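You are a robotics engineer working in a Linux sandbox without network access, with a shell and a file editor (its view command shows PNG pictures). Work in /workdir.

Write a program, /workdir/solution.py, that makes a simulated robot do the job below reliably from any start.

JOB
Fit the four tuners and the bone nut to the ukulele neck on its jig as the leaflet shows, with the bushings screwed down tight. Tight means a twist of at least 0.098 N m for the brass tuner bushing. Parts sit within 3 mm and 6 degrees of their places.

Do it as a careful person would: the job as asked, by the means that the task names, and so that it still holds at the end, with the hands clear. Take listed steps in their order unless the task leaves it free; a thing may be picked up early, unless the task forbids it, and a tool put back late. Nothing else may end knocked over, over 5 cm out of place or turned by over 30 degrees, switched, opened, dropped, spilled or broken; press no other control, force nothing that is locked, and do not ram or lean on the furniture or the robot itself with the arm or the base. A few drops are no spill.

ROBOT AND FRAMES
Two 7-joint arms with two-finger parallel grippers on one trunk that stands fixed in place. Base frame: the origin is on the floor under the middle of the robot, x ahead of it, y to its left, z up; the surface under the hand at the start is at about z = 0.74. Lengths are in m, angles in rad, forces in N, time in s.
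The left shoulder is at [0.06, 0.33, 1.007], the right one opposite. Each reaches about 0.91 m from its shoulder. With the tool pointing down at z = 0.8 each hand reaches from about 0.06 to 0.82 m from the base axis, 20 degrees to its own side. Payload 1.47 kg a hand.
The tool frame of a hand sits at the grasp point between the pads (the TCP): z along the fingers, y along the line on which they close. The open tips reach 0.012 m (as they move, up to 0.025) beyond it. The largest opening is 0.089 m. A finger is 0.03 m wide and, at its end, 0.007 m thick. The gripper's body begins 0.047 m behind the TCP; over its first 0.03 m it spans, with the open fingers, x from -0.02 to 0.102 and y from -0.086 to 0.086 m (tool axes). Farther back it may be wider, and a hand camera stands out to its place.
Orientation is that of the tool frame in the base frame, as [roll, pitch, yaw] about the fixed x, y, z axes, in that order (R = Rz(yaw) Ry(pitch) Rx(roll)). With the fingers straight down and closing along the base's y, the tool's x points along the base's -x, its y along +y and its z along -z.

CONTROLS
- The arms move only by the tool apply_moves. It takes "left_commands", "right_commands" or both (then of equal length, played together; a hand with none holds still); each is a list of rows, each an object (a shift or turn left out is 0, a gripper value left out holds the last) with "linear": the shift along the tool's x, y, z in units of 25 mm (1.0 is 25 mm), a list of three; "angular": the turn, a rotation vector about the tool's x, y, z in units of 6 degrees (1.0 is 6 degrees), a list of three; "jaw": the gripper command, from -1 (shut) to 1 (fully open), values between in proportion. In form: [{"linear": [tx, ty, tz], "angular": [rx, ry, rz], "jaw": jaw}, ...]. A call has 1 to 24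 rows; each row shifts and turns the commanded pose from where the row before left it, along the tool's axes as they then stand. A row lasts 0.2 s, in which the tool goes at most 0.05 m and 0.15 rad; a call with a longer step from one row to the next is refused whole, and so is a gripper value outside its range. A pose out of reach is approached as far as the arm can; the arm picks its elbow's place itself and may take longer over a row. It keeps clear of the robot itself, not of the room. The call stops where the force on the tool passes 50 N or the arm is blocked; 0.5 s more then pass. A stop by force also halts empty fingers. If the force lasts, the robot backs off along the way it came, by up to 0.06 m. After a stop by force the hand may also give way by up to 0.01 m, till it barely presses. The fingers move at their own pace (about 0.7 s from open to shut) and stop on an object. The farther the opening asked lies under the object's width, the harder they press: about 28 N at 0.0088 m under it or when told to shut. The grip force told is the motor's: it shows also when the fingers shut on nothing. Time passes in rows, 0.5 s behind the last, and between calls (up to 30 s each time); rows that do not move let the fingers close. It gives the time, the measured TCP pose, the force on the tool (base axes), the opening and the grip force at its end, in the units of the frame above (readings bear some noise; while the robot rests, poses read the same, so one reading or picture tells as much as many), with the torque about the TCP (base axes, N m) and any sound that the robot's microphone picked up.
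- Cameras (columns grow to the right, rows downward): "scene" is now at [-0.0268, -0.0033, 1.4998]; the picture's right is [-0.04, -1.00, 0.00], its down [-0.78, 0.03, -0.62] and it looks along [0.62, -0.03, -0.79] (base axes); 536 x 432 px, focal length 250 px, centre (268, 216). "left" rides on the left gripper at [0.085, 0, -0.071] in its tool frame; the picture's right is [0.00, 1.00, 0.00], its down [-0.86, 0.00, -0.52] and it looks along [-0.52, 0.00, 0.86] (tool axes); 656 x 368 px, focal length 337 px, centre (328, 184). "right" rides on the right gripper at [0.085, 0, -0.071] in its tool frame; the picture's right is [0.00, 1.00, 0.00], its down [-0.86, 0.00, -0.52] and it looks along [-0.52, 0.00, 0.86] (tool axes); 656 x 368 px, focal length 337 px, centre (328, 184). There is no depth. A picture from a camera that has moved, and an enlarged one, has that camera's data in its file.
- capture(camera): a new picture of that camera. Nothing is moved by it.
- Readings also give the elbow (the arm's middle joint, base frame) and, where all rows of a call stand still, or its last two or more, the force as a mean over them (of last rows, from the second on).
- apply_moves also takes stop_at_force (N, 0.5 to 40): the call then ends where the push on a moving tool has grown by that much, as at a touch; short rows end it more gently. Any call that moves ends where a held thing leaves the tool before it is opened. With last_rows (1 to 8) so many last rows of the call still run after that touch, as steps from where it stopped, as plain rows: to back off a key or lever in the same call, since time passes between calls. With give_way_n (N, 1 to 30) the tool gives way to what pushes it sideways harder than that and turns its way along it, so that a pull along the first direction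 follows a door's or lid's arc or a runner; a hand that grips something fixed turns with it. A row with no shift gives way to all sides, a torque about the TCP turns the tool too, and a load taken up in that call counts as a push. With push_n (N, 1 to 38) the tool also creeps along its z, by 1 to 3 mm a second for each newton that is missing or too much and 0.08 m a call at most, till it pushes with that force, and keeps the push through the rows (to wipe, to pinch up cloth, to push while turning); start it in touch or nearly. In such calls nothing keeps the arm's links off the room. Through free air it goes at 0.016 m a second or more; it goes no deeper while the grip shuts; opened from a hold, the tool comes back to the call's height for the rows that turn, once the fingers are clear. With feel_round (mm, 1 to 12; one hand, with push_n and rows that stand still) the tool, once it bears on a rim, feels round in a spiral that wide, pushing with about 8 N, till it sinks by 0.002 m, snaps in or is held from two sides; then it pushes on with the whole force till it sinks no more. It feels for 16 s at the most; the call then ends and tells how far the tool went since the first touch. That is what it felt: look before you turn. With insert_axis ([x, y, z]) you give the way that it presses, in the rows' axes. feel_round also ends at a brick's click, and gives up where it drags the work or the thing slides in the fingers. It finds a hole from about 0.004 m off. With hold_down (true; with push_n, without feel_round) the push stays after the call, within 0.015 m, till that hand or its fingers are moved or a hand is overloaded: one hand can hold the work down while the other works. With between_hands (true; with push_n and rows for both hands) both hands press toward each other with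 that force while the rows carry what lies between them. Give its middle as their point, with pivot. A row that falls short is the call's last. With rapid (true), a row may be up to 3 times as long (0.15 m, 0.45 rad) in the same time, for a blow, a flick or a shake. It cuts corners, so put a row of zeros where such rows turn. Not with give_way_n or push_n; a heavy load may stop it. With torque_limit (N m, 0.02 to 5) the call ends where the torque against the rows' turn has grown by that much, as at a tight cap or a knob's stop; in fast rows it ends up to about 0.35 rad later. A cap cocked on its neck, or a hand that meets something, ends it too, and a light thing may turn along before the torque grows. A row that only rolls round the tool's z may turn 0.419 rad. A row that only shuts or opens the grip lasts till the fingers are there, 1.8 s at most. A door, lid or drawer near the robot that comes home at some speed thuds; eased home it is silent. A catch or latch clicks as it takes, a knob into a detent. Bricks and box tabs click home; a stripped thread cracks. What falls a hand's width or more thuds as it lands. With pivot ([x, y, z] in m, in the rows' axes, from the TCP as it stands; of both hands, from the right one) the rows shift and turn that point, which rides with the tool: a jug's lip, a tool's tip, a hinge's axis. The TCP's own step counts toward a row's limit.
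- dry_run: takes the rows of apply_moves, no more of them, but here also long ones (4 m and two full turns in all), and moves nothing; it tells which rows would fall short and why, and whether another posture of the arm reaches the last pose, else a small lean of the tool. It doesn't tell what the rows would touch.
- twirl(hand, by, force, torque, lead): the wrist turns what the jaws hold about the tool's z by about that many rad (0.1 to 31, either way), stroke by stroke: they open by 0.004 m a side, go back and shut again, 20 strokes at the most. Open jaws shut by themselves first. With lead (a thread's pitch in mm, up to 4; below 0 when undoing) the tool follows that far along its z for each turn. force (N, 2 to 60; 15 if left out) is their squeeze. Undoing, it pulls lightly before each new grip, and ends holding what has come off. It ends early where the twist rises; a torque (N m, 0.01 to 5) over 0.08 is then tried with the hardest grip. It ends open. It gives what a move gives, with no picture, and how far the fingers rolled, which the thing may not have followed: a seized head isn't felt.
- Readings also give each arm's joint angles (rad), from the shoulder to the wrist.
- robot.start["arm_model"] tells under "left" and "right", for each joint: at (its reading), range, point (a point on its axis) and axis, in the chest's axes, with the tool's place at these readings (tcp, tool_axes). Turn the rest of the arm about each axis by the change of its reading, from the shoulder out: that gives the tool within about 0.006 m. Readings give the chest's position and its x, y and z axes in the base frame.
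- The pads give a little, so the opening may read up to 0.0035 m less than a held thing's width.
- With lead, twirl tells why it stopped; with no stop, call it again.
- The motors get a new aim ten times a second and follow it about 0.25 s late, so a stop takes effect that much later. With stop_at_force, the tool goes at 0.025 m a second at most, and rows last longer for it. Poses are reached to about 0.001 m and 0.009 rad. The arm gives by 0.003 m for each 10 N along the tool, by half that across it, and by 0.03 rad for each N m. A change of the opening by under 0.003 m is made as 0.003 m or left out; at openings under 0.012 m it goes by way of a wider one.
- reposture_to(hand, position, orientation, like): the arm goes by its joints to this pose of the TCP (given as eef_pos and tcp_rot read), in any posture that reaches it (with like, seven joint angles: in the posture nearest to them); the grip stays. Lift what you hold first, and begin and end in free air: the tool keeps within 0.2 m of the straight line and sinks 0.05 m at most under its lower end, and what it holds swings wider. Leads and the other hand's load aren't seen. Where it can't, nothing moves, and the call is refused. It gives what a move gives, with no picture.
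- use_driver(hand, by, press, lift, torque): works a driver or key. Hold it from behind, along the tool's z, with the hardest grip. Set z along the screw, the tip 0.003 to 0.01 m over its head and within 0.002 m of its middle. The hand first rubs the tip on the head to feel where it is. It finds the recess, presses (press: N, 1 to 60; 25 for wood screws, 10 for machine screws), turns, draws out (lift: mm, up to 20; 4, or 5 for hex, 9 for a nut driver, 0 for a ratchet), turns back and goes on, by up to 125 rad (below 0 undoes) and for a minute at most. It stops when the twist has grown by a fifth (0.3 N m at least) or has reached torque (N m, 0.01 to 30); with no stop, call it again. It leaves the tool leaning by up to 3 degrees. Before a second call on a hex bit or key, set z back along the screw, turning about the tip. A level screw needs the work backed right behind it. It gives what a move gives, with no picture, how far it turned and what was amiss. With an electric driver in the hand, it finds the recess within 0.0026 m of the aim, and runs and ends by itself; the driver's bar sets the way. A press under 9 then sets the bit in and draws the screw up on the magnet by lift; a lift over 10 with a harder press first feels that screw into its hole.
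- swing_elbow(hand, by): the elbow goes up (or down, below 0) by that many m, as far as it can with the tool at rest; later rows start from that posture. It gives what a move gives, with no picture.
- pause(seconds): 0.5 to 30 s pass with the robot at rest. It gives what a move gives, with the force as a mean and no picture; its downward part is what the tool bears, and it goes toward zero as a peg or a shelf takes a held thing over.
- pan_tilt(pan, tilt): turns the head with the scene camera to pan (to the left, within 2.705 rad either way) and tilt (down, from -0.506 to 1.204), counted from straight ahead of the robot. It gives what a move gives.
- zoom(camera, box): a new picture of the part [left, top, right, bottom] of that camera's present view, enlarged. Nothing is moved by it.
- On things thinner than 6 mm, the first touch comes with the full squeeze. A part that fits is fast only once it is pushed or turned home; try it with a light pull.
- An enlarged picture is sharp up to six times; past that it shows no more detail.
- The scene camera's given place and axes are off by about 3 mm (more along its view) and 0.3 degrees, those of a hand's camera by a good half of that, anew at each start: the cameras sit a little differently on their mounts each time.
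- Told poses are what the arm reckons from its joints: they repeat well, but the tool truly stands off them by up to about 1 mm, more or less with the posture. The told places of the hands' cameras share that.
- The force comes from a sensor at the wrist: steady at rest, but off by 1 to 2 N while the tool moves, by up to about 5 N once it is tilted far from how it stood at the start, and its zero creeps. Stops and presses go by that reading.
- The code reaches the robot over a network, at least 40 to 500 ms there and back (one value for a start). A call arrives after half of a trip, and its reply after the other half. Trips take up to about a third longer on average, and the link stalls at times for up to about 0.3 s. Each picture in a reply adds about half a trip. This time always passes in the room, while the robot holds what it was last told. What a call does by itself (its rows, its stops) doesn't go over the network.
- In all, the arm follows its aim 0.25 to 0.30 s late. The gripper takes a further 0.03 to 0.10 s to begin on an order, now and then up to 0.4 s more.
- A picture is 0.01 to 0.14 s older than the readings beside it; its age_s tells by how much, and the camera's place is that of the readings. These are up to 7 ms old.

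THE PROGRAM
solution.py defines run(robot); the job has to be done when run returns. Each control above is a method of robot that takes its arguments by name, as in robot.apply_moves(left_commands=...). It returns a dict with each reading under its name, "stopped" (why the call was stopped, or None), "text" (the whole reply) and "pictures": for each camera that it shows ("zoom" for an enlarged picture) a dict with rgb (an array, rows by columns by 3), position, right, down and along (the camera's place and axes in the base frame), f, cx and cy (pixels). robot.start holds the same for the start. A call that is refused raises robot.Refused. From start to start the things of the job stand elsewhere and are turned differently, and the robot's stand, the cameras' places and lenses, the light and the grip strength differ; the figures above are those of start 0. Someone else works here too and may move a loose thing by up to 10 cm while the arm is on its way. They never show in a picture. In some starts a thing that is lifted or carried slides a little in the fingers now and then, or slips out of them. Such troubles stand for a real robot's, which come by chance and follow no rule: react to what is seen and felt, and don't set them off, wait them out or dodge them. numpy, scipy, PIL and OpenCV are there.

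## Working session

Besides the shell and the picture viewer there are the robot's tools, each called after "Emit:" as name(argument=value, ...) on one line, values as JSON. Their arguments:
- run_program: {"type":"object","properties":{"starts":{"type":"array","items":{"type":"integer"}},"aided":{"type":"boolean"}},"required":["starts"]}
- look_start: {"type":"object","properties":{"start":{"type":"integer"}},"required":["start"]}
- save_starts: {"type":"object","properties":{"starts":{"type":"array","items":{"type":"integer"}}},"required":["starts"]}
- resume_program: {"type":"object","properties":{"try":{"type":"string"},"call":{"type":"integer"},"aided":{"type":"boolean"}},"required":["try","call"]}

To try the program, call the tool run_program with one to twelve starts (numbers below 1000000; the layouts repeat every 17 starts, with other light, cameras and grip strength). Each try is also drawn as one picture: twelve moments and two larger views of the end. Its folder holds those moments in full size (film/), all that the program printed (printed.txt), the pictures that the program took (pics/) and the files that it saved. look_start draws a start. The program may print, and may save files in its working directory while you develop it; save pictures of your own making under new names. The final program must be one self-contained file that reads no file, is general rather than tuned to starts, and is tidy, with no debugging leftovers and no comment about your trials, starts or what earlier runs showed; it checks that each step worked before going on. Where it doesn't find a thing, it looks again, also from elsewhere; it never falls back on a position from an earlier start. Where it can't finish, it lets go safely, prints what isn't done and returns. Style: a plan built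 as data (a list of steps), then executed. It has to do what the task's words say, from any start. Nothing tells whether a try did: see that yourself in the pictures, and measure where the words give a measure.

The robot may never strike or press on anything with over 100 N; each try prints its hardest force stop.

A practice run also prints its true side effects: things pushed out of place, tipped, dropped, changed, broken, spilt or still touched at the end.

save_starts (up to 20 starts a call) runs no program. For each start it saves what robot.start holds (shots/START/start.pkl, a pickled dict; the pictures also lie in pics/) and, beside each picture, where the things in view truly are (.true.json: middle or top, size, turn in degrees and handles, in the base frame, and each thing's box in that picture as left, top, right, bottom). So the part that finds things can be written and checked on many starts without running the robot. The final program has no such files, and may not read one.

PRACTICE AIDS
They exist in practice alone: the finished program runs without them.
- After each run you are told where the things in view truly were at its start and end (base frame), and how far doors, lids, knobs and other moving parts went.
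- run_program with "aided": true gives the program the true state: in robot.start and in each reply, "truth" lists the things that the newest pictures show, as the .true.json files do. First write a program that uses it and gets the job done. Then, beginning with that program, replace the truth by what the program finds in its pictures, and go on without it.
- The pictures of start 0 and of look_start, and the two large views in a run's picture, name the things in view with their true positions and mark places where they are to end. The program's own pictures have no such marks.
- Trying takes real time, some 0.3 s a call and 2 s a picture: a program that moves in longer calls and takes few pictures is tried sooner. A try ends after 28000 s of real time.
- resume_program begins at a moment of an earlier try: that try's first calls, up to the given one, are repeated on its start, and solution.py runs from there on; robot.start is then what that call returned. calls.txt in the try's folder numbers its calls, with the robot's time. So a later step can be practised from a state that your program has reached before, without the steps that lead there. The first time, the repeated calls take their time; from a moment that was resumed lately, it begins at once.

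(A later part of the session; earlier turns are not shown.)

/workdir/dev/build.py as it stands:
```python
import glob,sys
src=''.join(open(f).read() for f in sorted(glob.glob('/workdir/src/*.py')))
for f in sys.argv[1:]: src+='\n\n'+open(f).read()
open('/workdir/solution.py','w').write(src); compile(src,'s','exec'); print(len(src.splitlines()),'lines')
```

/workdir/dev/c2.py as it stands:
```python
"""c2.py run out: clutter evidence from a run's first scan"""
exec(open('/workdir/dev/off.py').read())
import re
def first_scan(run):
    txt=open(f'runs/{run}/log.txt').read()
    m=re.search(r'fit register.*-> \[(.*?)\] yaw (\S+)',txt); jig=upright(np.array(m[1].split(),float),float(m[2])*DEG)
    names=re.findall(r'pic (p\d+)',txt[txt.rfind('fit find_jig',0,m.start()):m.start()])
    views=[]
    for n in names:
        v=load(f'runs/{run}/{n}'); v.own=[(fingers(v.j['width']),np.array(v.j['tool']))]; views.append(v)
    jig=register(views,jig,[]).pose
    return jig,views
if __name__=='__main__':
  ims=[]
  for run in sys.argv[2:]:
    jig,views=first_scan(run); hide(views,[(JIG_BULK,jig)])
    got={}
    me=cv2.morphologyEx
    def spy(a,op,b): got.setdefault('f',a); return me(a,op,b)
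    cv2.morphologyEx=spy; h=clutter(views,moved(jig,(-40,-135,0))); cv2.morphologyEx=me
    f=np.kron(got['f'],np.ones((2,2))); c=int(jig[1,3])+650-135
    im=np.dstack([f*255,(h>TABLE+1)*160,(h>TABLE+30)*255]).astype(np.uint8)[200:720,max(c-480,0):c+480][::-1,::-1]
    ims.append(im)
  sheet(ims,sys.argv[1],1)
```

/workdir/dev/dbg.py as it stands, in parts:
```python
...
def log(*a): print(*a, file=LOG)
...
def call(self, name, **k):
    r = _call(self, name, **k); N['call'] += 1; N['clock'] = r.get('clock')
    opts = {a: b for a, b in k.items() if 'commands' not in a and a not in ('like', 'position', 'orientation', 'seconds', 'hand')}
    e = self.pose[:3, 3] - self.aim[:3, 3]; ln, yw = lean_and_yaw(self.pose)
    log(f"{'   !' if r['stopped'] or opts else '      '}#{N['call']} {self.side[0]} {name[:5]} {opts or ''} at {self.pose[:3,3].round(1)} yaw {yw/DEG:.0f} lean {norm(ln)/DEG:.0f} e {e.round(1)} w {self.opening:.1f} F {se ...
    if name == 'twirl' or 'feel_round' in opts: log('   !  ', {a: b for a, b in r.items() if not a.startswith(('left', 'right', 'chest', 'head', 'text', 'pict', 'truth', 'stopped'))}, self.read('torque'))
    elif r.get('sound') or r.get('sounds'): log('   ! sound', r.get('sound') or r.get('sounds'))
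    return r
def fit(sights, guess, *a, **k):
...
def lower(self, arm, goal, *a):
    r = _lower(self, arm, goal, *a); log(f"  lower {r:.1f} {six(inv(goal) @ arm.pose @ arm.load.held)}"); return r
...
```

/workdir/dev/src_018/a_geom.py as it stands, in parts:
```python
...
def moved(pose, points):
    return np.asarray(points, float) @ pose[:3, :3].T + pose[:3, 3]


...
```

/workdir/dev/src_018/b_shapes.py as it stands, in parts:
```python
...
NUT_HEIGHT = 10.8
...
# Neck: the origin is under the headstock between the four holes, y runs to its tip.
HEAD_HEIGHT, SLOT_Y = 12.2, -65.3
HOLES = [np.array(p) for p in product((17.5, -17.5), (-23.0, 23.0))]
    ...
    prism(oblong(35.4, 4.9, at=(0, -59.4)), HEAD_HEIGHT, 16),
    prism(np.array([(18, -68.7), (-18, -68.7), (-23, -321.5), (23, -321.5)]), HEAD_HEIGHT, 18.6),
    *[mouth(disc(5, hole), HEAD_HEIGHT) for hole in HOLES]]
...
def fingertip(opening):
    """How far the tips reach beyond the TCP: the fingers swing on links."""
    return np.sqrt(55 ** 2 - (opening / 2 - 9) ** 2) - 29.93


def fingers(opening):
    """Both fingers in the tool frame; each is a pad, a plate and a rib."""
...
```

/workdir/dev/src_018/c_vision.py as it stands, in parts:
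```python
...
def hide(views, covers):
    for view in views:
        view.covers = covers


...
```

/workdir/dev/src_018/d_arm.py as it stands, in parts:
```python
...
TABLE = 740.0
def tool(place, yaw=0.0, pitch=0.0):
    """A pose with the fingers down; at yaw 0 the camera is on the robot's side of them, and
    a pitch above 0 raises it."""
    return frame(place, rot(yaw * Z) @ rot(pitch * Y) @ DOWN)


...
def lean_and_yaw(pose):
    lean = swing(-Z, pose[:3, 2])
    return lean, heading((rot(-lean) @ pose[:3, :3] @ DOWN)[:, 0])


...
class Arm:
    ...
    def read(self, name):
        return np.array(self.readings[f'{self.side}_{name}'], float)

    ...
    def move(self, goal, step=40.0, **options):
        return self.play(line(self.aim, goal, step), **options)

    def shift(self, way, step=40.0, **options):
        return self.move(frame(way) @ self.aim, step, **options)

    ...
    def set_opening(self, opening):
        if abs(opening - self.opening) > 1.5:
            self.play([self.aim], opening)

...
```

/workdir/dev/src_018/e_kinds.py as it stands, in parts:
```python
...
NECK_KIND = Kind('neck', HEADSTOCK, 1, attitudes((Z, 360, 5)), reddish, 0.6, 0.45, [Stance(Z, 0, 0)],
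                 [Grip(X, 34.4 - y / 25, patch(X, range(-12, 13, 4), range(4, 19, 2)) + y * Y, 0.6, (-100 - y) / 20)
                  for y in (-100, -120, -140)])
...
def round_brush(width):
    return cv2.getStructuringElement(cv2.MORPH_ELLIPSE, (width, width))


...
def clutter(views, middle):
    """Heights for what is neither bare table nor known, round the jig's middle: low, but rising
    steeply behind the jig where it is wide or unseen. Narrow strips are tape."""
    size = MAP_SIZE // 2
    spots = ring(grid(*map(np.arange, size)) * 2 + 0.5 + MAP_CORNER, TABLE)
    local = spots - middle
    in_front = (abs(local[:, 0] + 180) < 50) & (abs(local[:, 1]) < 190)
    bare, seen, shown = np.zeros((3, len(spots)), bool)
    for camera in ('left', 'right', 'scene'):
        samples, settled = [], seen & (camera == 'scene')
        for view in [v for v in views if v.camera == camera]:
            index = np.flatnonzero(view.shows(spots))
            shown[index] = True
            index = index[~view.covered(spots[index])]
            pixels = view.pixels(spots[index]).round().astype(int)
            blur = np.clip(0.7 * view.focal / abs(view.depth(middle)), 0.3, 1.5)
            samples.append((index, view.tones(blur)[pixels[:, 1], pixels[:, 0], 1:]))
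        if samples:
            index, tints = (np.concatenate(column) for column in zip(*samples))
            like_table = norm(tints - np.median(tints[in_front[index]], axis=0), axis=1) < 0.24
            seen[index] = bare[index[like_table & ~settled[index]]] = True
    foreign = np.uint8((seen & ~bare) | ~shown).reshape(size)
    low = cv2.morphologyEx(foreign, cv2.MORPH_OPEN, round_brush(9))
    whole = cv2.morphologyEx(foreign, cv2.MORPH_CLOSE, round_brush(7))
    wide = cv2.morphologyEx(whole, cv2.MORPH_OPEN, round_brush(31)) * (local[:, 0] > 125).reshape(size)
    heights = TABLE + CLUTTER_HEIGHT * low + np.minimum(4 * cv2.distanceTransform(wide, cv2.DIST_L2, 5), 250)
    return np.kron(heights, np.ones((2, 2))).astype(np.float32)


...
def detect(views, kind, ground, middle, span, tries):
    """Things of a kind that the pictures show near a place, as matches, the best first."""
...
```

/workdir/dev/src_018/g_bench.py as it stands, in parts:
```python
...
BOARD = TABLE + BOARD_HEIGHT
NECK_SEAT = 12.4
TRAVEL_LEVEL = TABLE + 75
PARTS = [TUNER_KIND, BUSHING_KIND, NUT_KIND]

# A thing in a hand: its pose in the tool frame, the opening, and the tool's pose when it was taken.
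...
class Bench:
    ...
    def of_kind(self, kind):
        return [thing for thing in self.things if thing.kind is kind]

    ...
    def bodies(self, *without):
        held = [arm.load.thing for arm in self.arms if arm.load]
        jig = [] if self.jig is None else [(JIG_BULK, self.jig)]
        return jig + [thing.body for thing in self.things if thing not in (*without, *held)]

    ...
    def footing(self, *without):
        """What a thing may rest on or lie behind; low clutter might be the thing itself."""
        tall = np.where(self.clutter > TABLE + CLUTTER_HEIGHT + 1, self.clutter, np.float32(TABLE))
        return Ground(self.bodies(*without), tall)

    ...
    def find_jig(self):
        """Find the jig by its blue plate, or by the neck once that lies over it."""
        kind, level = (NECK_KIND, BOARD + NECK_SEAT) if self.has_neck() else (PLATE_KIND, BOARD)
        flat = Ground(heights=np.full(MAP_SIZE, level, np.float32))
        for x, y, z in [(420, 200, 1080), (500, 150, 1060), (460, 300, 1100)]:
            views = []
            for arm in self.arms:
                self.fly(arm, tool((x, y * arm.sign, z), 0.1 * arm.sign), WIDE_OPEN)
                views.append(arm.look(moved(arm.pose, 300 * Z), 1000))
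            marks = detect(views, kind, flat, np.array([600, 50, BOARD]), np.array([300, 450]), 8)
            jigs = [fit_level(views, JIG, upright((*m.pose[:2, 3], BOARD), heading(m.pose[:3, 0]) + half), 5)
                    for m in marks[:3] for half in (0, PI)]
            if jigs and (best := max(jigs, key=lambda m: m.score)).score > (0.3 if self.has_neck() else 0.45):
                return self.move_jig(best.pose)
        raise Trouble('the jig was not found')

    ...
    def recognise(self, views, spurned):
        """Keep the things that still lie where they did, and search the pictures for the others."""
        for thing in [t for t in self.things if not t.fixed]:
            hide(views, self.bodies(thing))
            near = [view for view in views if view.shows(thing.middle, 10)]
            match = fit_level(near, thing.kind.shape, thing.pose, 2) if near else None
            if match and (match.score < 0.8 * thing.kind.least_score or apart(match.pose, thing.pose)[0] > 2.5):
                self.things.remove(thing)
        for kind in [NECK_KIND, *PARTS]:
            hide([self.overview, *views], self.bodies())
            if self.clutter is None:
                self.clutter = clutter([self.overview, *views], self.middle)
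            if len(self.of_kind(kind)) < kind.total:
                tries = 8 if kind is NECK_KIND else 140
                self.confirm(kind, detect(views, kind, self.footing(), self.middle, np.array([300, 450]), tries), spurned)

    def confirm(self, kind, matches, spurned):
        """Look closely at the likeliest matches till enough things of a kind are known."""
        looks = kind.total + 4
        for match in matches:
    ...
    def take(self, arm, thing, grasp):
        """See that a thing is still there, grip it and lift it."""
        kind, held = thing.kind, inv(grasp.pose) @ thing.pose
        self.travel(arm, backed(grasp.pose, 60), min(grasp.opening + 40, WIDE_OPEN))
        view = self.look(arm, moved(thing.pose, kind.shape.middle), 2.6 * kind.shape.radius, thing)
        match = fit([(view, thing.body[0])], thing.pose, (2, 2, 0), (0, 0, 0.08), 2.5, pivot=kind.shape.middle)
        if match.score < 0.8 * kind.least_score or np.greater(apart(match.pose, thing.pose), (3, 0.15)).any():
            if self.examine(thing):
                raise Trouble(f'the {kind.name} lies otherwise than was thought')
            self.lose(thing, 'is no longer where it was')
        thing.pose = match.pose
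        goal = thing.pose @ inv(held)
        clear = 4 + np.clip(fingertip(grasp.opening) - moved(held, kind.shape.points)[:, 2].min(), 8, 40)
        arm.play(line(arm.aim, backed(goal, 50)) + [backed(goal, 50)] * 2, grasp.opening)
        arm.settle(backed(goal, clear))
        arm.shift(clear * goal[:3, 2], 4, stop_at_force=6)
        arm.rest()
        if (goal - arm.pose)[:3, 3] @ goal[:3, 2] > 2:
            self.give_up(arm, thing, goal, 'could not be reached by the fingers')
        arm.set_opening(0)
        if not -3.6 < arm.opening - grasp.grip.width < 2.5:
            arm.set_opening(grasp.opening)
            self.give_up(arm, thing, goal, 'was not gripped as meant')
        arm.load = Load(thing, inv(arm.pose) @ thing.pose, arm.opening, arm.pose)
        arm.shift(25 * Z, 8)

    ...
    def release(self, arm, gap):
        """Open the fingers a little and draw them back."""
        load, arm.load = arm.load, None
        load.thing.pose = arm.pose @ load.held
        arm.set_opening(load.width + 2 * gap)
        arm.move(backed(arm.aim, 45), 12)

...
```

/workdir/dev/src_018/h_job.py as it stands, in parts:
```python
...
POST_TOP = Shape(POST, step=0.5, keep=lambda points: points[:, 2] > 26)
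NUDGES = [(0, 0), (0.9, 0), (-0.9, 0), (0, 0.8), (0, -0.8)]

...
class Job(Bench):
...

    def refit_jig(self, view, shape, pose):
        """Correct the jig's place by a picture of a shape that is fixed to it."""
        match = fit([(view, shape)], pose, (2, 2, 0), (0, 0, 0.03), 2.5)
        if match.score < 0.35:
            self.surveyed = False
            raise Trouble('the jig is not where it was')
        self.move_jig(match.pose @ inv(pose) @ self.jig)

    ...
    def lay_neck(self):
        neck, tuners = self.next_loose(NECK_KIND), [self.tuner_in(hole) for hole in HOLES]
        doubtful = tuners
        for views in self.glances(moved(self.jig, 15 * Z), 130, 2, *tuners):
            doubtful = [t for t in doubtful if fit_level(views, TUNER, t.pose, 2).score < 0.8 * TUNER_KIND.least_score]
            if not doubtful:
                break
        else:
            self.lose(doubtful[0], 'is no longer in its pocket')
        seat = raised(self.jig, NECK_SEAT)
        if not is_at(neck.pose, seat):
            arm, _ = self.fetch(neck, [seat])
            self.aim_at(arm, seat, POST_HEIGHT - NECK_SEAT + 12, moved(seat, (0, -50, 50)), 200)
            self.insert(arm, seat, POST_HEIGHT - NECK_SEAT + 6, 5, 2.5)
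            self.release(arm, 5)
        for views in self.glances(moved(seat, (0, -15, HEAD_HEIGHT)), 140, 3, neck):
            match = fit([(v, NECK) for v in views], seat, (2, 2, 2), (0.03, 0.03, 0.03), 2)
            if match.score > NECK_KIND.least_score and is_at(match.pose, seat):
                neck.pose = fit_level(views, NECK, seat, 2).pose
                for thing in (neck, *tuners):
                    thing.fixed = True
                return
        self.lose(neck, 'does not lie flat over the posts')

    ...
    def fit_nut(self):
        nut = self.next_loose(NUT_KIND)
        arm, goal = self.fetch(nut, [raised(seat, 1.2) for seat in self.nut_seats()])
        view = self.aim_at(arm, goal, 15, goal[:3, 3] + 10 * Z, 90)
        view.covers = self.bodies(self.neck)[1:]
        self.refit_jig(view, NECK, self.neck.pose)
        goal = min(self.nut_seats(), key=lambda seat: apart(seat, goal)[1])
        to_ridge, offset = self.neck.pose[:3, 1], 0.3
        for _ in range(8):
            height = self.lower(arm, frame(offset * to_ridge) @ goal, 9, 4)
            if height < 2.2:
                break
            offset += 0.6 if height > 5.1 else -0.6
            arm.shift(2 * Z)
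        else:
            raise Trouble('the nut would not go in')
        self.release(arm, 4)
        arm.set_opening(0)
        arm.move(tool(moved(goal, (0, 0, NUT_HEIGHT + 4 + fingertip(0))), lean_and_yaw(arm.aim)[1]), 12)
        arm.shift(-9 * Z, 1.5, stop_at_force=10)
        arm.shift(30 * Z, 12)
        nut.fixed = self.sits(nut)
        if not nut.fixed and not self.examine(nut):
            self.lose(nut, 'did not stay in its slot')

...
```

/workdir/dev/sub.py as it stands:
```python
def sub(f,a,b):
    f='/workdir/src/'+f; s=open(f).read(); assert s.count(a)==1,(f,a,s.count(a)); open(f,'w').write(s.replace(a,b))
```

View /workdir/v/a.png

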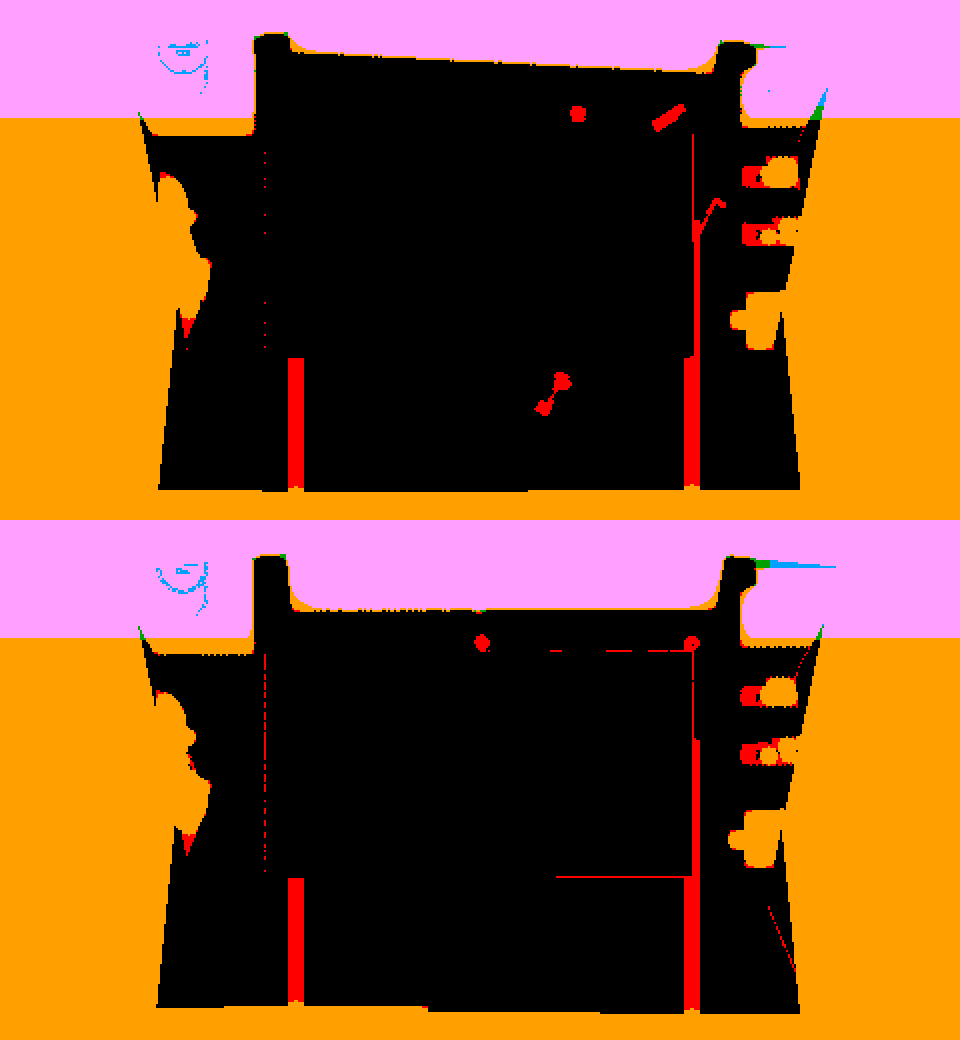

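```bash
cd /workdir; cat dev/sub.py; python3 - <<'EOF'
exec(open('dev/sub.py').read())
sub('e_kinds',"""    low = cv2.morphologyEx(foreign, cv2.MORPH_OPEN, round_brush(9))
""","""    _, gaps, measures, _ = cv2.connectedComponentsWithStats(1 - foreign, connectivity=4)
    foreign[measures[gaps, cv2.CC_STAT_AREA] < 40] = 1
    low = cv2.morphologyEx(foreign, cv2.MORPH_OPEN, round_brush(9))
""")
sub('g_bench',"""        for kind in [NECK_KIND, *PARTS]:
            hide([self.overview, *views], self.bodies())
            if self.clutter is None:
                self.clutter = clutter([self.overview, *views], self.middle)
            if len(self.of_kind(kind)) < kind.total:
                tries = 8 if kind is NECK_KIND else 140
                self.confirm(kind, detect(views, kind, self.footing(), self.middle, np.array([300, 450]), tries), spurned)
""","""        hide([self.overview, *views], self.bodies())
        if self.clutter is None:
            self.clutter = clutter([self.overview, *views], self.middle)
        for kind in [NECK_KIND, *PARTS]:
            if len(self.of_kind(kind)) < kind.total:
                tries = 8 if kind is NECK_KIND else 140
                self.confirm(kind, detect(views, kind, self.footing(), self.middle, SEARCH_SPAN, tries), spurned)
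                hide(views, self.bodies())
        self.clutter = np.minimum(self.clutter, clutter(views, self.middle))
""")
sub('g_bench',"np.array([600, 50, BOARD]), np.array([300, 450]), 8)","np.array([600, 50, BOARD]), SEARCH_SPAN, 8)")
sub('g_bench',"TRAVEL_LEVEL = TABLE + 75\n","TRAVEL_LEVEL = TABLE + 75\nSEARCH_SPAN = np.array([300, 450])\n")
EOF
python3 dev/c2.py v/a.png 018_start81 018_start54 2>&1 | tail; sed -n 560,622p runs/018_start81/log.txt | grep -v pause | cut -c1-130; sed -n 1128,1200p runs/018_start81/log.txt | grep -v pause| cut -c1-130
```

```text
def sub(f,a,b):
    f='/workdir/src/'+f; s=open(f).read(); assert s.count(a)==1,(f,a,s.count(a)); open(f,'w').write(s.replace(a,b))
      #415 l apply  at [494.   46.5 813.5] yaw -90 lean 0 e [ 0.8  0.5 -0.7] w 45.5 F [0.6 0.4 0.4] 
   !#417 l apply {'stop_at_force': 6} at [493.9  46.7 791. ] yaw -90 lean 0 e [ 0.7  0.7 -0.2] w 45.5 F [0.9 0.6 0.1] 
      #419 l apply  at [493.9  46.8 791.3] yaw -90 lean 0 e [0.7 0.8 0.1] w 38.5 F [0.8 0.9 0.3] 
      #420 l apply  at [494.3  47.  816.3] yaw -90 lean 0 e [1.1 1.  0.1] w 38.5 F [ 0.6  0.6 -1.6] 
      #421 l apply  at [615.7  48.2 832.8] yaw -90 lean 0 e [ 1.   0.9 -0.5] w 38.5 F [ 0.9  0.5 -1.4] 
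      pic p077
    fit aim_at p077 0.73 n320 d[-0.4,0.1,-0.0,0.6,-0.1,0.0] -> [615.5 148.2 809.9] yaw -0 tilt 1
      #424 l apply  at [616.1  47.8 827.7] yaw -90 lean 0 e [1.1 0.7 0.3] w 38.5 F [ 0.7  0.7 -1. ] 
      #426 l apply  at [615.   46.9 827.4] yaw -90 lean 0 e [ 1.   0.7 -0.6] w 38.5 F [ 0.6  0.3 -1.3] 
   !#428 l apply {'stop_at_force': 5} at [615.3  46.6 798.7] yaw -90 lean 0 e [1.3 0.4 7.3] w 38.5 F [ 0.7 -0.1  0.1] stopped in r
  lower 4.9 [0.3,-0.4,4.9,0.6,-0.1,-0.1]
      #430 l apply  at [614.7  47.4 800.4] yaw -90 lean 0 e [ 0.7  1.2 -0.3] w 38.5 F [ 0.8  0.6 -1. ] 
      #431 l apply  at [615.6  49.8 827.3] yaw -90 lean 0 e [ 0.6  1.8 -0.1] w 38.5 F [ 0.9  0.5 -1.3] 
      #433 l apply  at [615.6  47.2 827. ] yaw -90 lean 0 e [ 1.2  0.8 -0.5] w 38.5 F [ 0.6  0.2 -1.2] 
      #435 l apply  at [614.6  47.4 827.8] yaw -90 lean 0 e [1.  0.4 0.3] w 38.5 F [ 0.7  0.9 -1.2] 
   !#436 l apply {'stop_at_force': 5} at [614.8  47.1 798.4] yaw -90 lean 0 e [1.2 0.1 7.5] w 38.5 F [0.6 0.  0. ] stopped in row 
  lower 4.4 [0.2,-0.3,4.4,0.4,-0.2,-0.3]
      #438 l apply  at [614.8  48.3 799.7] yaw -90 lean 0 e [ 1.2  1.3 -0.7] w 38.5 F [ 0.8  0.3 -1.2] 
      #439 l apply  at [615.6  47.  827.1] yaw -90 lean 0 e [ 0.6  0.8 -0.3] w 38.5 F [ 0.5  0.6 -1.3] 
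      #441 l apply  at [615.6  46.  827.5] yaw -90 lean 0 e [ 1.1  0.6 -0.3] w 38.5 F [ 0.7  0.5 -1.7] 
      #443 l apply  at [614.5  46.1 827.5] yaw -90 lean 0 e [0.6 0.6 0.3] w 38.5 F [ 0.6  0.5 -1.6] 
   !#444 l apply {'stop_at_force': 5} at [615.2  46.1 798.3] yaw -90 lean 0 e [1.3 0.6 7.7] w 38.5 F [ 0.4  0.4 -0.2] stopped in r
  lower 4.1 [0.5,-0.2,4.1,0.3,-0.2,-0.2]
      #446 l apply  at [615.   46.3 799.7] yaw -90 lean 0 e [ 1.1  0.8 -0.6] w 38.5 F [ 0.8  0.3 -1.4] 
      #447 l apply  at [616.8  48.  827.1] yaw -90 lean 0 e [ 1.   0.9 -0.3] w 38.5 F [ 0.8  0.3 -1.6] 
      #449 l apply  at [615.4  46.7 827.4] yaw -90 lean 0 e [ 0.5  0.3 -0.4] w 38.5 F [ 0.6  0.2 -1.4] 
      #451 l apply  at [616.5  48.  828. ] yaw -90 lean 0 e [1.2 1.3 0.1] w 38.5 F [ 0.4  0.4 -1.5] 
   !#452 l apply {'stop_at_force': 5} at [616.4  47.6 799.2] yaw -90 lean 0 e [1.1 0.9 7.9] w 38.5 F [0.5 0.4 0.2] stopped in row 
  lower 5.2 [0.9,0.4,5.2,0.4,-0.2,-0.2]
      #454 l apply  at [615.9  48.1 800.5] yaw -90 lean 0 e [ 0.6  1.4 -0.7] w 38.5 F [ 0.7  0.5 -1.2] 
      #455 l apply  at [615.   48.4 826.8] yaw -90 lean 0 e [ 0.8  1.3 -0.6] w 38.5 F [ 0.4  0.7 -1.8] 
      #457 l apply  at [614.1  46.3 827.6] yaw -90 lean 0 e [ 0.9  0.4 -0. ] w 38.5 F [ 0.6  0.4 -1.5] 
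      #459 l apply  at [614.1  47.6 827. ] yaw -90 lean 0 e [ 0.8  1.  -0.5] w 38.5 F [ 0.7  0.2 -1.7] 
   !#460 l apply {'stop_at_force': 5} at [614.6  47.4 794.3] yaw -90 lean 0 e [1.3 0.8 3.4] w 38.5 F [0.  0.9 2.8] 
  lower 0.7 [0.2,0.3,0.7,0.7,-0.2,0.1]
      #462 l apply  at [614.6  47.4 794.3] yaw -90 lean 0 e [1.3 0.8 3.4] w 48.3 F [ 1.   0.1 -0.1] 
      #463 l apply  at [613.7  47.5 836.2] yaw -90 lean 0 e [0.4 0.9 0.3] w 48.3 F [0.6 0.6 0. ] 
      #464 l apply  at [577.5 153.7 962. ] yaw -95 lean 14 e [0.9 0.5 1.3] w 88.6 F [ 0.3  0.2 -0.2] 
      pic p078
      #467 l apply  at [657.4 146.6 961.5] yaw -95 lean 14 e [1.1 0.8 0.8] w 88.6 F [0.9 0.  0.2] 
      pic p079
    fit lay_neck p078,p079 0.66 n1078 d[-0.7,-0.1,-0.4,-0.1,-0.2,0.1] -> [614.1 147.1 770. ] yaw 0 tilt 0
    fit lay_neck p078,p079 0.65 n1076 d[-0.7,0.1,0.0,0.0,0.0,0.1] -> [614.  147.3 770.4] yaw 0 tilt 0
      #875 r apply  at [385.   58.9 796.2] yaw 0 lean 0 e [ 1.4  0.1 -0.3] w 5.9 F [ 0.8  0.6 -0.4] 
      #876 r apply  at [586.6  79.9 845.8] yaw -158 lean 0 e [ 0.5  0.  -0.6] w 5.9 F [ 0.4  0.9 -0.9] 
      #877 r apply  at [614.2  82.5 829.9] yaw 180 lean 0 e [ 0.5 -0.3 -0.3] w 5.9 F [ 0.7  0.7 -0.4] 
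      pic p134
    fit aim_at p134 0.79 n100 d[0.1,-0.1,-0.0,-0.0,1.0,0.8] -> [613.7  82.1 798.6] yaw -179 tilt 1
    fit refit_jig p134 0.64 n380 d[1.0,0.2,-0.0,0.0,-0.0,-0.7] -> [614.2 147.7 770.4] yaw -1 tilt 0
      #880 r apply  at [614.6  82.9 823.4] yaw 179 lean 0 e [ 0.6 -0.2  0.4] w 5.9 F [0.8 0.7 0. ] 
      #882 r apply  at [613.5  83.9 822.5] yaw 179 lean 0 e [ 0.2  0.4 -0.4] w 5.9 F [ 0.8  0.8 -0.3] 
      #884 r apply  at [614.8  82.7 822.8] yaw 179 lean 0 e [ 1.2 -0.1 -0.4] w 5.9 F [ 0.6  0.6 -0.3] 
   !#885 r apply {'stop_at_force': 4} at [615.1  83.1 818.2] yaw 179 lean 0 e [1.5 0.3 7. ] w 5.9 F [0.7 0.8 0.4] stopped in row 6
  lower 4.0 [-0.5,0.7,4.0,-0.2,1.0,0.0]
      #887 r apply  at [614.5  83.  820.3] yaw 179 lean 0 e [0.9 0.2 0.1] w 5.9 F [ 0.8  0.7 -0.3] 
      #888 r apply  at [614.6  82.9 823.1] yaw 179 lean 0 e [0.6 0.4 0.1] w 5.9 F [ 0.6  0.5 -0.3] 
      #890 r apply  at [614.4  81.8 822.9] yaw 179 lean 0 e [ 1.1 -0.3 -0.3] w 5.9 F [ 0.7  0.6 -0.6] 
      #892 r apply  at [613.6  82.8 822.7] yaw 179 lean 0 e [ 0.7  0.1 -0.6] w 5.9 F [ 0.7  0.7 -0.3] 
   !#893 r apply {'stop_at_force': 4} at [614.   83.1 818.3] yaw 179 lean 0 e [1.1 0.4 7. ] w 5.9 F [0.9 0.6 0.5] stopped in row 6
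  lower 4.0 [0.4,0.1,4.0,-0.2,1.0,0.0]
      #895 r apply  at [613.8  82.2 820.2] yaw 179 lean 0 e [ 0.9 -0.5 -0.1] w 5.9 F [ 0.6  0.9 -0.5] 
      #896 r apply  at [614.8  81.3 822.2] yaw 179 lean 0 e [ 0.8 -0.6 -0.8] w 5.9 F [ 0.5  0.8 -0.4] 
      #898 r apply  at [613.6  82.6 823. ] yaw 179 lean 0 e [ 0.7  0.2 -0. ] w 5.9 F [ 0.6  0.6 -0.7] 
      #900 r apply  at [613.7  82.4 822.8] yaw 179 lean 0 e [ 0.5  0.5 -0.4] w 5.9 F [ 0.7  0.7 -0.6] 
   !#901 r apply {'stop_at_force': 4} at [614.9  82.1 821.1] yaw 179 lean 0 e [1.7 0.2 9.9] w 5.9 F [0.8 0.7 0.2] stopped in row 5
  lower 7.2 [-0.0,-0.2,7.2,-0.2,1.0,0.0]
      #903 r apply  at [613.8  82.1 823.2] yaw 179 lean 0 e [0.6 0.2 0.1] w 5.9 F [ 0.9  0.7 -0.2] 
      #904 r apply  at [615.   82.1 823.1] yaw 179 lean 0 e [ 1.  -0.4  0.1] w 5.9 F [ 0.5  0.6 -0.4] 
      #906 r apply  at [613.6  83.4 822.1] yaw 179 lean 0 e [ 0.6  0.5 -0.7] w 5.9 F [ 0.7  0.8 -0.7] 
      #908 r apply  at [614.6  81.6 823.2] yaw 179 lean 0 e [ 1.3 -0.4 -0.3] w 5.9 F [ 0.8  0.8 -0.5] 
   !#909 r apply {'stop_at_force': 4} at [615.   82.2 821.1] yaw 179 lean 0 e [1.7 0.2 9.6] w 5.9 F [ 0.6  0.6 -0.4] stopped in ro
  lower 7.1 [0.1,0.2,7.1,-0.3,1.2,-0.0]
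      #911 r apply  at [614.1  82.5 823.3] yaw 179 lean 0 e [0.8 0.5 0.2] w 5.9 F [ 0.6  0.6 -0.7] 
      #912 r apply  at [614.9  83.  822.9] yaw 179 lean 0 e [ 0.9 -0.1 -0.1] w 5.9 F [ 1.   0.6 -0.6] 
      #914 r apply  at [614.2  83.2 822.8] yaw 179 lean 0 e [ 1.2 -0.3 -0.4] w 5.9 F [ 1.   0.6 -0.4] 
   !#916 r apply {'stop_at_force': 4} at [614.3  83.2 818.3] yaw 179 lean 0 e [ 1.3 -0.3  7.1] w 5.9 F [0.7 0.6 0.4] stopped in ro
  lower 4.3 [-0.5,-0.2,4.3,-0.3,1.2,-0.0]
      #918 r apply  at [614.   83.1 820.4] yaw 179 lean 0 e [ 1.  -0.4  0.1] w 5.9 F [ 0.8  0.7 -0.5] 
      #919 r apply  at [614.6  82.2 822.9] yaw 179 lean 0 e [ 0.6 -0.3 -0.1] w 5.9 F [ 0.6  0.9 -0.3] 
      #921 r apply  at [614.5  82.5 823.3] yaw 179 lean 0 e [ 1.1 -0.   0.5] w 5.9 F [ 0.8  0.7 -0.5] 
      #923 r apply  at [613.6  82.2 822.1] yaw 179 lean 0 e [ 0.7 -0.3 -0.5] w 5.9 F [ 0.9  0.8 -0.4] 
   !#924 r apply {'stop_at_force': 4} at [613.5  82.2 814.8] yaw 179 lean 0 e [ 0.6 -0.3  4.2] w 5.9 F [0.9 0.9 0.1] stopped in ro
  lower 0.8 [0.3,0.2,0.8,-0.3,1.2,-0.0]
      #926 r apply  at [613.7  82.3 815.1] yaw 179 lean 0 e [ 0.8 -0.2  0.3] w 14.0 F [0.9 1.1 0.8] 
      #927 r apply  at [614.1  82.1 859.7] yaw 179 lean 0 e [ 1.2 -0.4 -0.1] w 14.0 F [ 0.9  0.7 -0.6] 
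      #928 r apply  at [614.   82.2 860. ] yaw 179 lean 0 e [ 1.1 -0.3  0.2] w 0.0 F [ 0.6  1.1 -0.6] 
      #929 r apply  at [615.   82.2 822. ] yaw 179 lean 0 e [ 1.4 -0.3  0.3] w 0.0 F [0.8 0.6 0.1] 
   !#930 r apply {'stop_at_force': 10} at [615.3  82.3 817.7] yaw 179 lean 0 e [ 1.7 -0.2  5. ] w 0.0 F [-0.3 -0.5  6. ] 
      #931 r apply  at [614.8  82.1 841.7] yaw 179 lean 0 e [ 1.2 -0.4 -1. ] w 0.0 F [ 0.7  0.8 -0.6] 
      #932 r apply  at [629.5 119.7 909. ] yaw 157 lean 14 e [0.8 0.2 0.2] w 88.9 F [ 0.5  0.9 -0.5] 
      pic p135
      #935 r apply  at [598.7  44.8 908.8] yaw 157 lean 14 e [ 0.8 -0.9  0. ] w 88.9 F [ 0.8  0.9 -0.1] 
      pic p136
    fit sits p135,p136 0.67 n764 d[0.6,0.5,-0.0,0.0,-0.0,-0.1] -> [614.8 148.2 770.4] yaw -1 tilt 0
    fit sits p135,p136 0.80 n344 d[-1.1,-0.2,-0.1,0.2,0.0,-0.3] -> [613.   82.7 782.5] yaw -1 tilt 0Traceback (most recent call last):
  File "<stdin>", line 2, in <module>
  File "<string>", line 2, in sub
FileNotFoundError: [Errno 2] No such file or directory: '/workdir/src/e_kinds'
```

View /workdir/v/a.png

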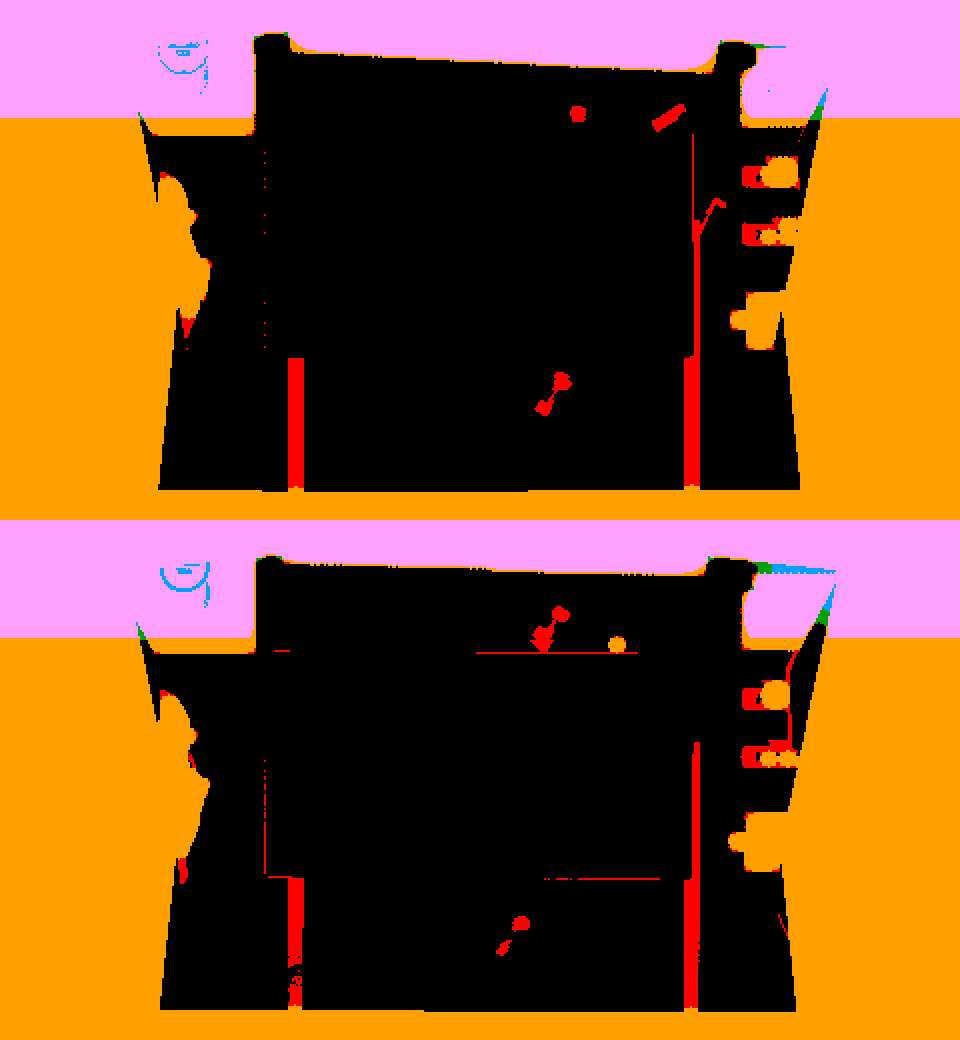

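```bash
cd /workdir; python3 - <<'EOF'
exec(open('dev/sub.py').read())
sub('e_kinds.py',"""    low = cv2.morphologyEx(foreign, cv2.MORPH_OPEN, round_brush(9))
""","""    _, gaps, measures, _ = cv2.connectedComponentsWithStats(1 - foreign, connectivity=4)
    foreign[measures[gaps, cv2.CC_STAT_AREA] < 40] = 1
    low = cv2.morphologyEx(foreign, cv2.MORPH_OPEN, round_brush(9))
""")
sub('g_bench.py',"""        for kind in [NECK_KIND, *PARTS]:
            hide([self.overview, *views], self.bodies())
            if self.clutter is None:
                self.clutter = clutter([self.overview, *views], self.middle)
            if len(self.of_kind(kind)) < kind.total:
                tries = 8 if kind is NECK_KIND else 140
                self.confirm(kind, detect(views, kind, self.footing(), self.middle, np.array([300, 450]), tries), spurned)
""","""        hide([self.overview, *views], self.bodies())
        if self.clutter is None:
            self.clutter = clutter([self.overview, *views], self.middle)
        for kind in [NECK_KIND, *PARTS]:
            if len(self.of_kind(kind)) < kind.total:
                tries = 8 if kind is NECK_KIND else 140
                self.confirm(kind, detect(views, kind, self.footing(), self.middle, SEARCH_SPAN, tries), spurned)
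                hide(views, self.bodies())
        self.clutter = np.minimum(self.clutter, clutter(views, self.middle))
""")
sub('g_bench.py',"np.array([600, 50, BOARD]), np.array([300, 450]), 8)","np.array([600, 50, BOARD]), SEARCH_SPAN, 8)")
sub('g_bench.py',"TRAVEL_LEVEL = TABLE + 75\n","TRAVEL_LEVEL = TABLE + 75\nSEARCH_SPAN = np.array([300, 450])\n")
sub('h_job.py',"NUDGES = [(0, 0), (0.9, 0), (-0.9, 0), (0, 0.8), (0, -0.8)]","NUDGES = [(0, 0), (-0.9, 0), (0.9, 0), (0, 0.8), (0, -0.8), (-1.6, 0), (1.6, 0)]")
sub('h_job.py',"""    def refit_jig(self""","""    def press(self, arm, point):
        \"\"\"Press a thing home at a point on its top with the tips of the shut fingers.\"\"\"
        arm.set_opening(0)
        arm.move(tool(point + (6 + fingertip(0)) * Z, lean_and_yaw(arm.aim)[1]), 12)
        arm.shift(-11 * Z, 1.5, stop_at_force=10)
        arm.shift(35 * Z, 12)

    def refit_jig(self""")
sub('h_job.py',"""POST_HEIGHT - NECK_SEAT + 6, 5, 2.5)
            self.release(arm, 5)
""","""POST_HEIGHT - NECK_SEAT + 6, 6, 8)
            self.release(arm, 5)
            self.press(arm, moved(seat, (0, -100, FRETBOARD_HEIGHT + 1)))
""")
sub('h_job.py',"""        arm.set_opening(0)
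        arm.move(tool(moved(goal, (0, 0, NUT_HEIGHT + 4 + fingertip(0))), lean_and_yaw(arm.aim)[1]), 12)
        arm.shift(-9 * Z, 1.5, stop_at_force=10)
        arm.shift(30 * Z, 12)
""","""        self.press(arm, moved(goal, NUT_HEIGHT * Z))
""")
sub('h_job.py',"        for _ in range(8):\n            height = self.lower","        for _ in range(12):\n            height = self.lower")
sub('b_shapes.py',"HEAD_HEIGHT, SLOT_Y = 12.2, -65.3","HEAD_HEIGHT, FRETBOARD_HEIGHT, SLOT_Y = 12.2, 18.6, -65.3")
sub('b_shapes.py',"(23, -321.5)]), HEAD_HEIGHT, 18.6)","(23, -321.5)]), HEAD_HEIGHT, FRETBOARD_HEIGHT)")
EOF
python3 dev/c2.py v/a.png 018_start81 2>&1 | tail; grep -n "twirl" -A1 runs/018_start60/log.txt | cut -c1-330 | head -24
```

```text
625:   !#481 l twirl {'by': 13.0, 'lead': 0.8, 'torque': 0.2} at [632.9 224.  812.3] yaw 155 lean 1 e [ 2.   0.3 -2.1] w 19.2 F [ 0.8 -1.2 -0.5] 
626-   !   {'clock': 948.4, 'fingers rolled': 13.003, 'strokes': 6} [ 0.16  0.12 -0.01]
--
629:   !#484 l twirl {'by': 13.0, 'lead': 0.8, 'torque': 0.2} at [631.8 224.4 811.2] yaw 130 lean 1 e [-1.   0.3 -1.1] w 19.2 F [ 0.7 -0.7 -0.2] 
630-   !   {'clock': 999.3, 'fingers rolled': 13.003, 'strokes': 6} [0.08 0.1  0.  ]
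--
636:   !#490 l twirl {'by': 8.0, 'lead': 0.8, 'torque': 0.2} at [632.  223.7 811. ] yaw 31 lean 0 e [-0.3 -0.3 -0.2] w 19.2 F [ 0.7 -0.7  0.1] 
637-   !   {'clock': 1033.3, 'fingers rolled': 7.994, 'strokes': 4} [ 0.08  0.09 -0.01]
--
640:   !#493 l twirl {'by': 8.0, 'lead': 0.1, 'torque': 0.2} at [632.9 224.4 809.6] yaw 15 lean 0 e [ 0.1  0.3 -0.2] w 19.2 F [ 0.3 -0.8  0. ] it turns too hard, or the strokes slip, at about 0.17 N m
641-   !   {'clock': 1060.9, 'fingers rolled': 3.316, 'strokes': 3} [ 0.09  0.04 -0.01]
--
644:   !#496 l twirl {'by': 8.0, 'lead': 0.1, 'torque': 0.2} at [632.9 223.8 809.3] yaw 132 lean 0 e [ 0.1 -0.3 -0.5] w 20.4 F [ 0.5 -0.9 -0.6] the twist at the wrist rose to the torque asked for
645-   !   {'clock': 1084.8, 'fingers rolled': 0.96, 'strokes': 3} [ 0.12  0.06 -0.01]
--
651:   !#502 l twirl {'by': 8.0, 'lead': 0.1, 'torque': 0.2} at [632.9 224.4 810.6] yaw 177 lean 0 e [ 0.2 -0.4  0.5] w 19.2 F [ 0.6 -1.  -0.6] the twist at the wrist rose to the torque asked for
652-   !   {'clock': 1126.8, 'fingers rolled': 3.508, 'strokes': 5} [ 0.13  0.07 -0.01]
--
705:   !#546 l twirl {'by': 13.0, 'lead': 0.8, 'torque': 0.2} at [632.1 270.1 812.8] yaw 155 lean 0 e [-0.4 -1.6 -1.6] w 19.2 F [ 0.2 -0.7 -0.4] 
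706-   !   {'clock': 1243.8, 'fingers rolled': 13.003, 'strokes': 6} [0.08 0.02 0.  ]
--
712:   !#552 l twirl {'by': 13.0, 'lead': 0.8, 'torque': 0.2} at [631.7 271.1 811.7] yaw 129 lean 0 e [-0.6  0.3 -0.6] w 19.2 F [ 0.2 -0.7 -0.6] 
713-   !   {'clock': 1297.8, 'fingers rolled': 13.003, 'strokes': 6} [0.08 0.02 0.01]
--
```

View /workdir/v/a.png

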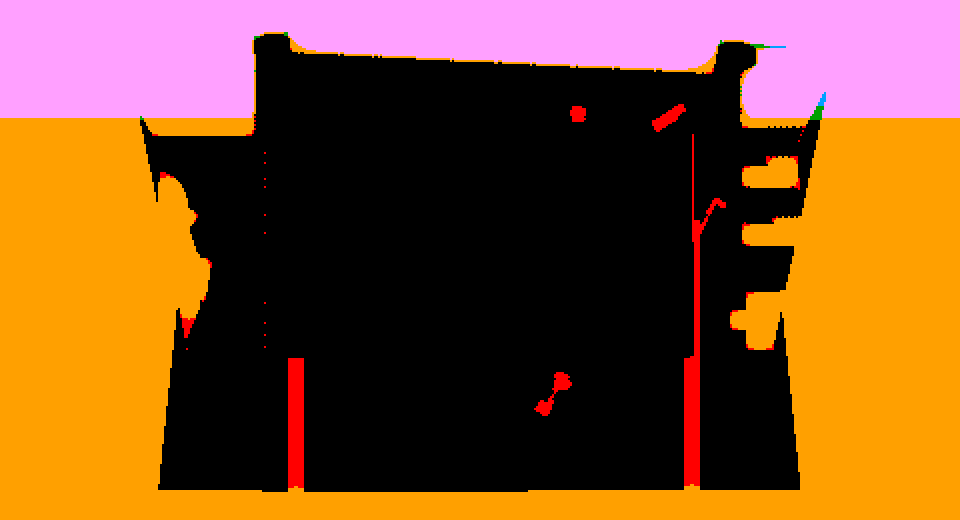

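```bash
cd /workdir; python3 - <<'EOF'
s=open('dev/dbg.py').read()
s=s.replace("    elif r.get('sound') or r.get('sounds'): log('   ! sound', r.get('sound') or r.get('sounds'))\n","    for l in r['text'].splitlines():\n        if any(w in l.lower() for w in ('sound', 'heard', 'crack', 'thud', 'click')): log('   ! sound', l[:150])\n")
open('dev/dbg.py','w').write(s)
EOF
export OMP_NUM_THREADS=1 OPENBLAS_NUM_THREADS=1; python3 dev/k1.py 3 | tail -2; python3 dev/build.py dev/dbg.py
```

```text
   r nut [340. -88. 745.] tilt 0 cost 9.8 w 6 o 14 lean 0 off -0 bite 1.8 then NoneDone: tuners, neck, bushings and nut are fitted.
    413 calls 98 pics 16 takes 32 s
1873 lines
```

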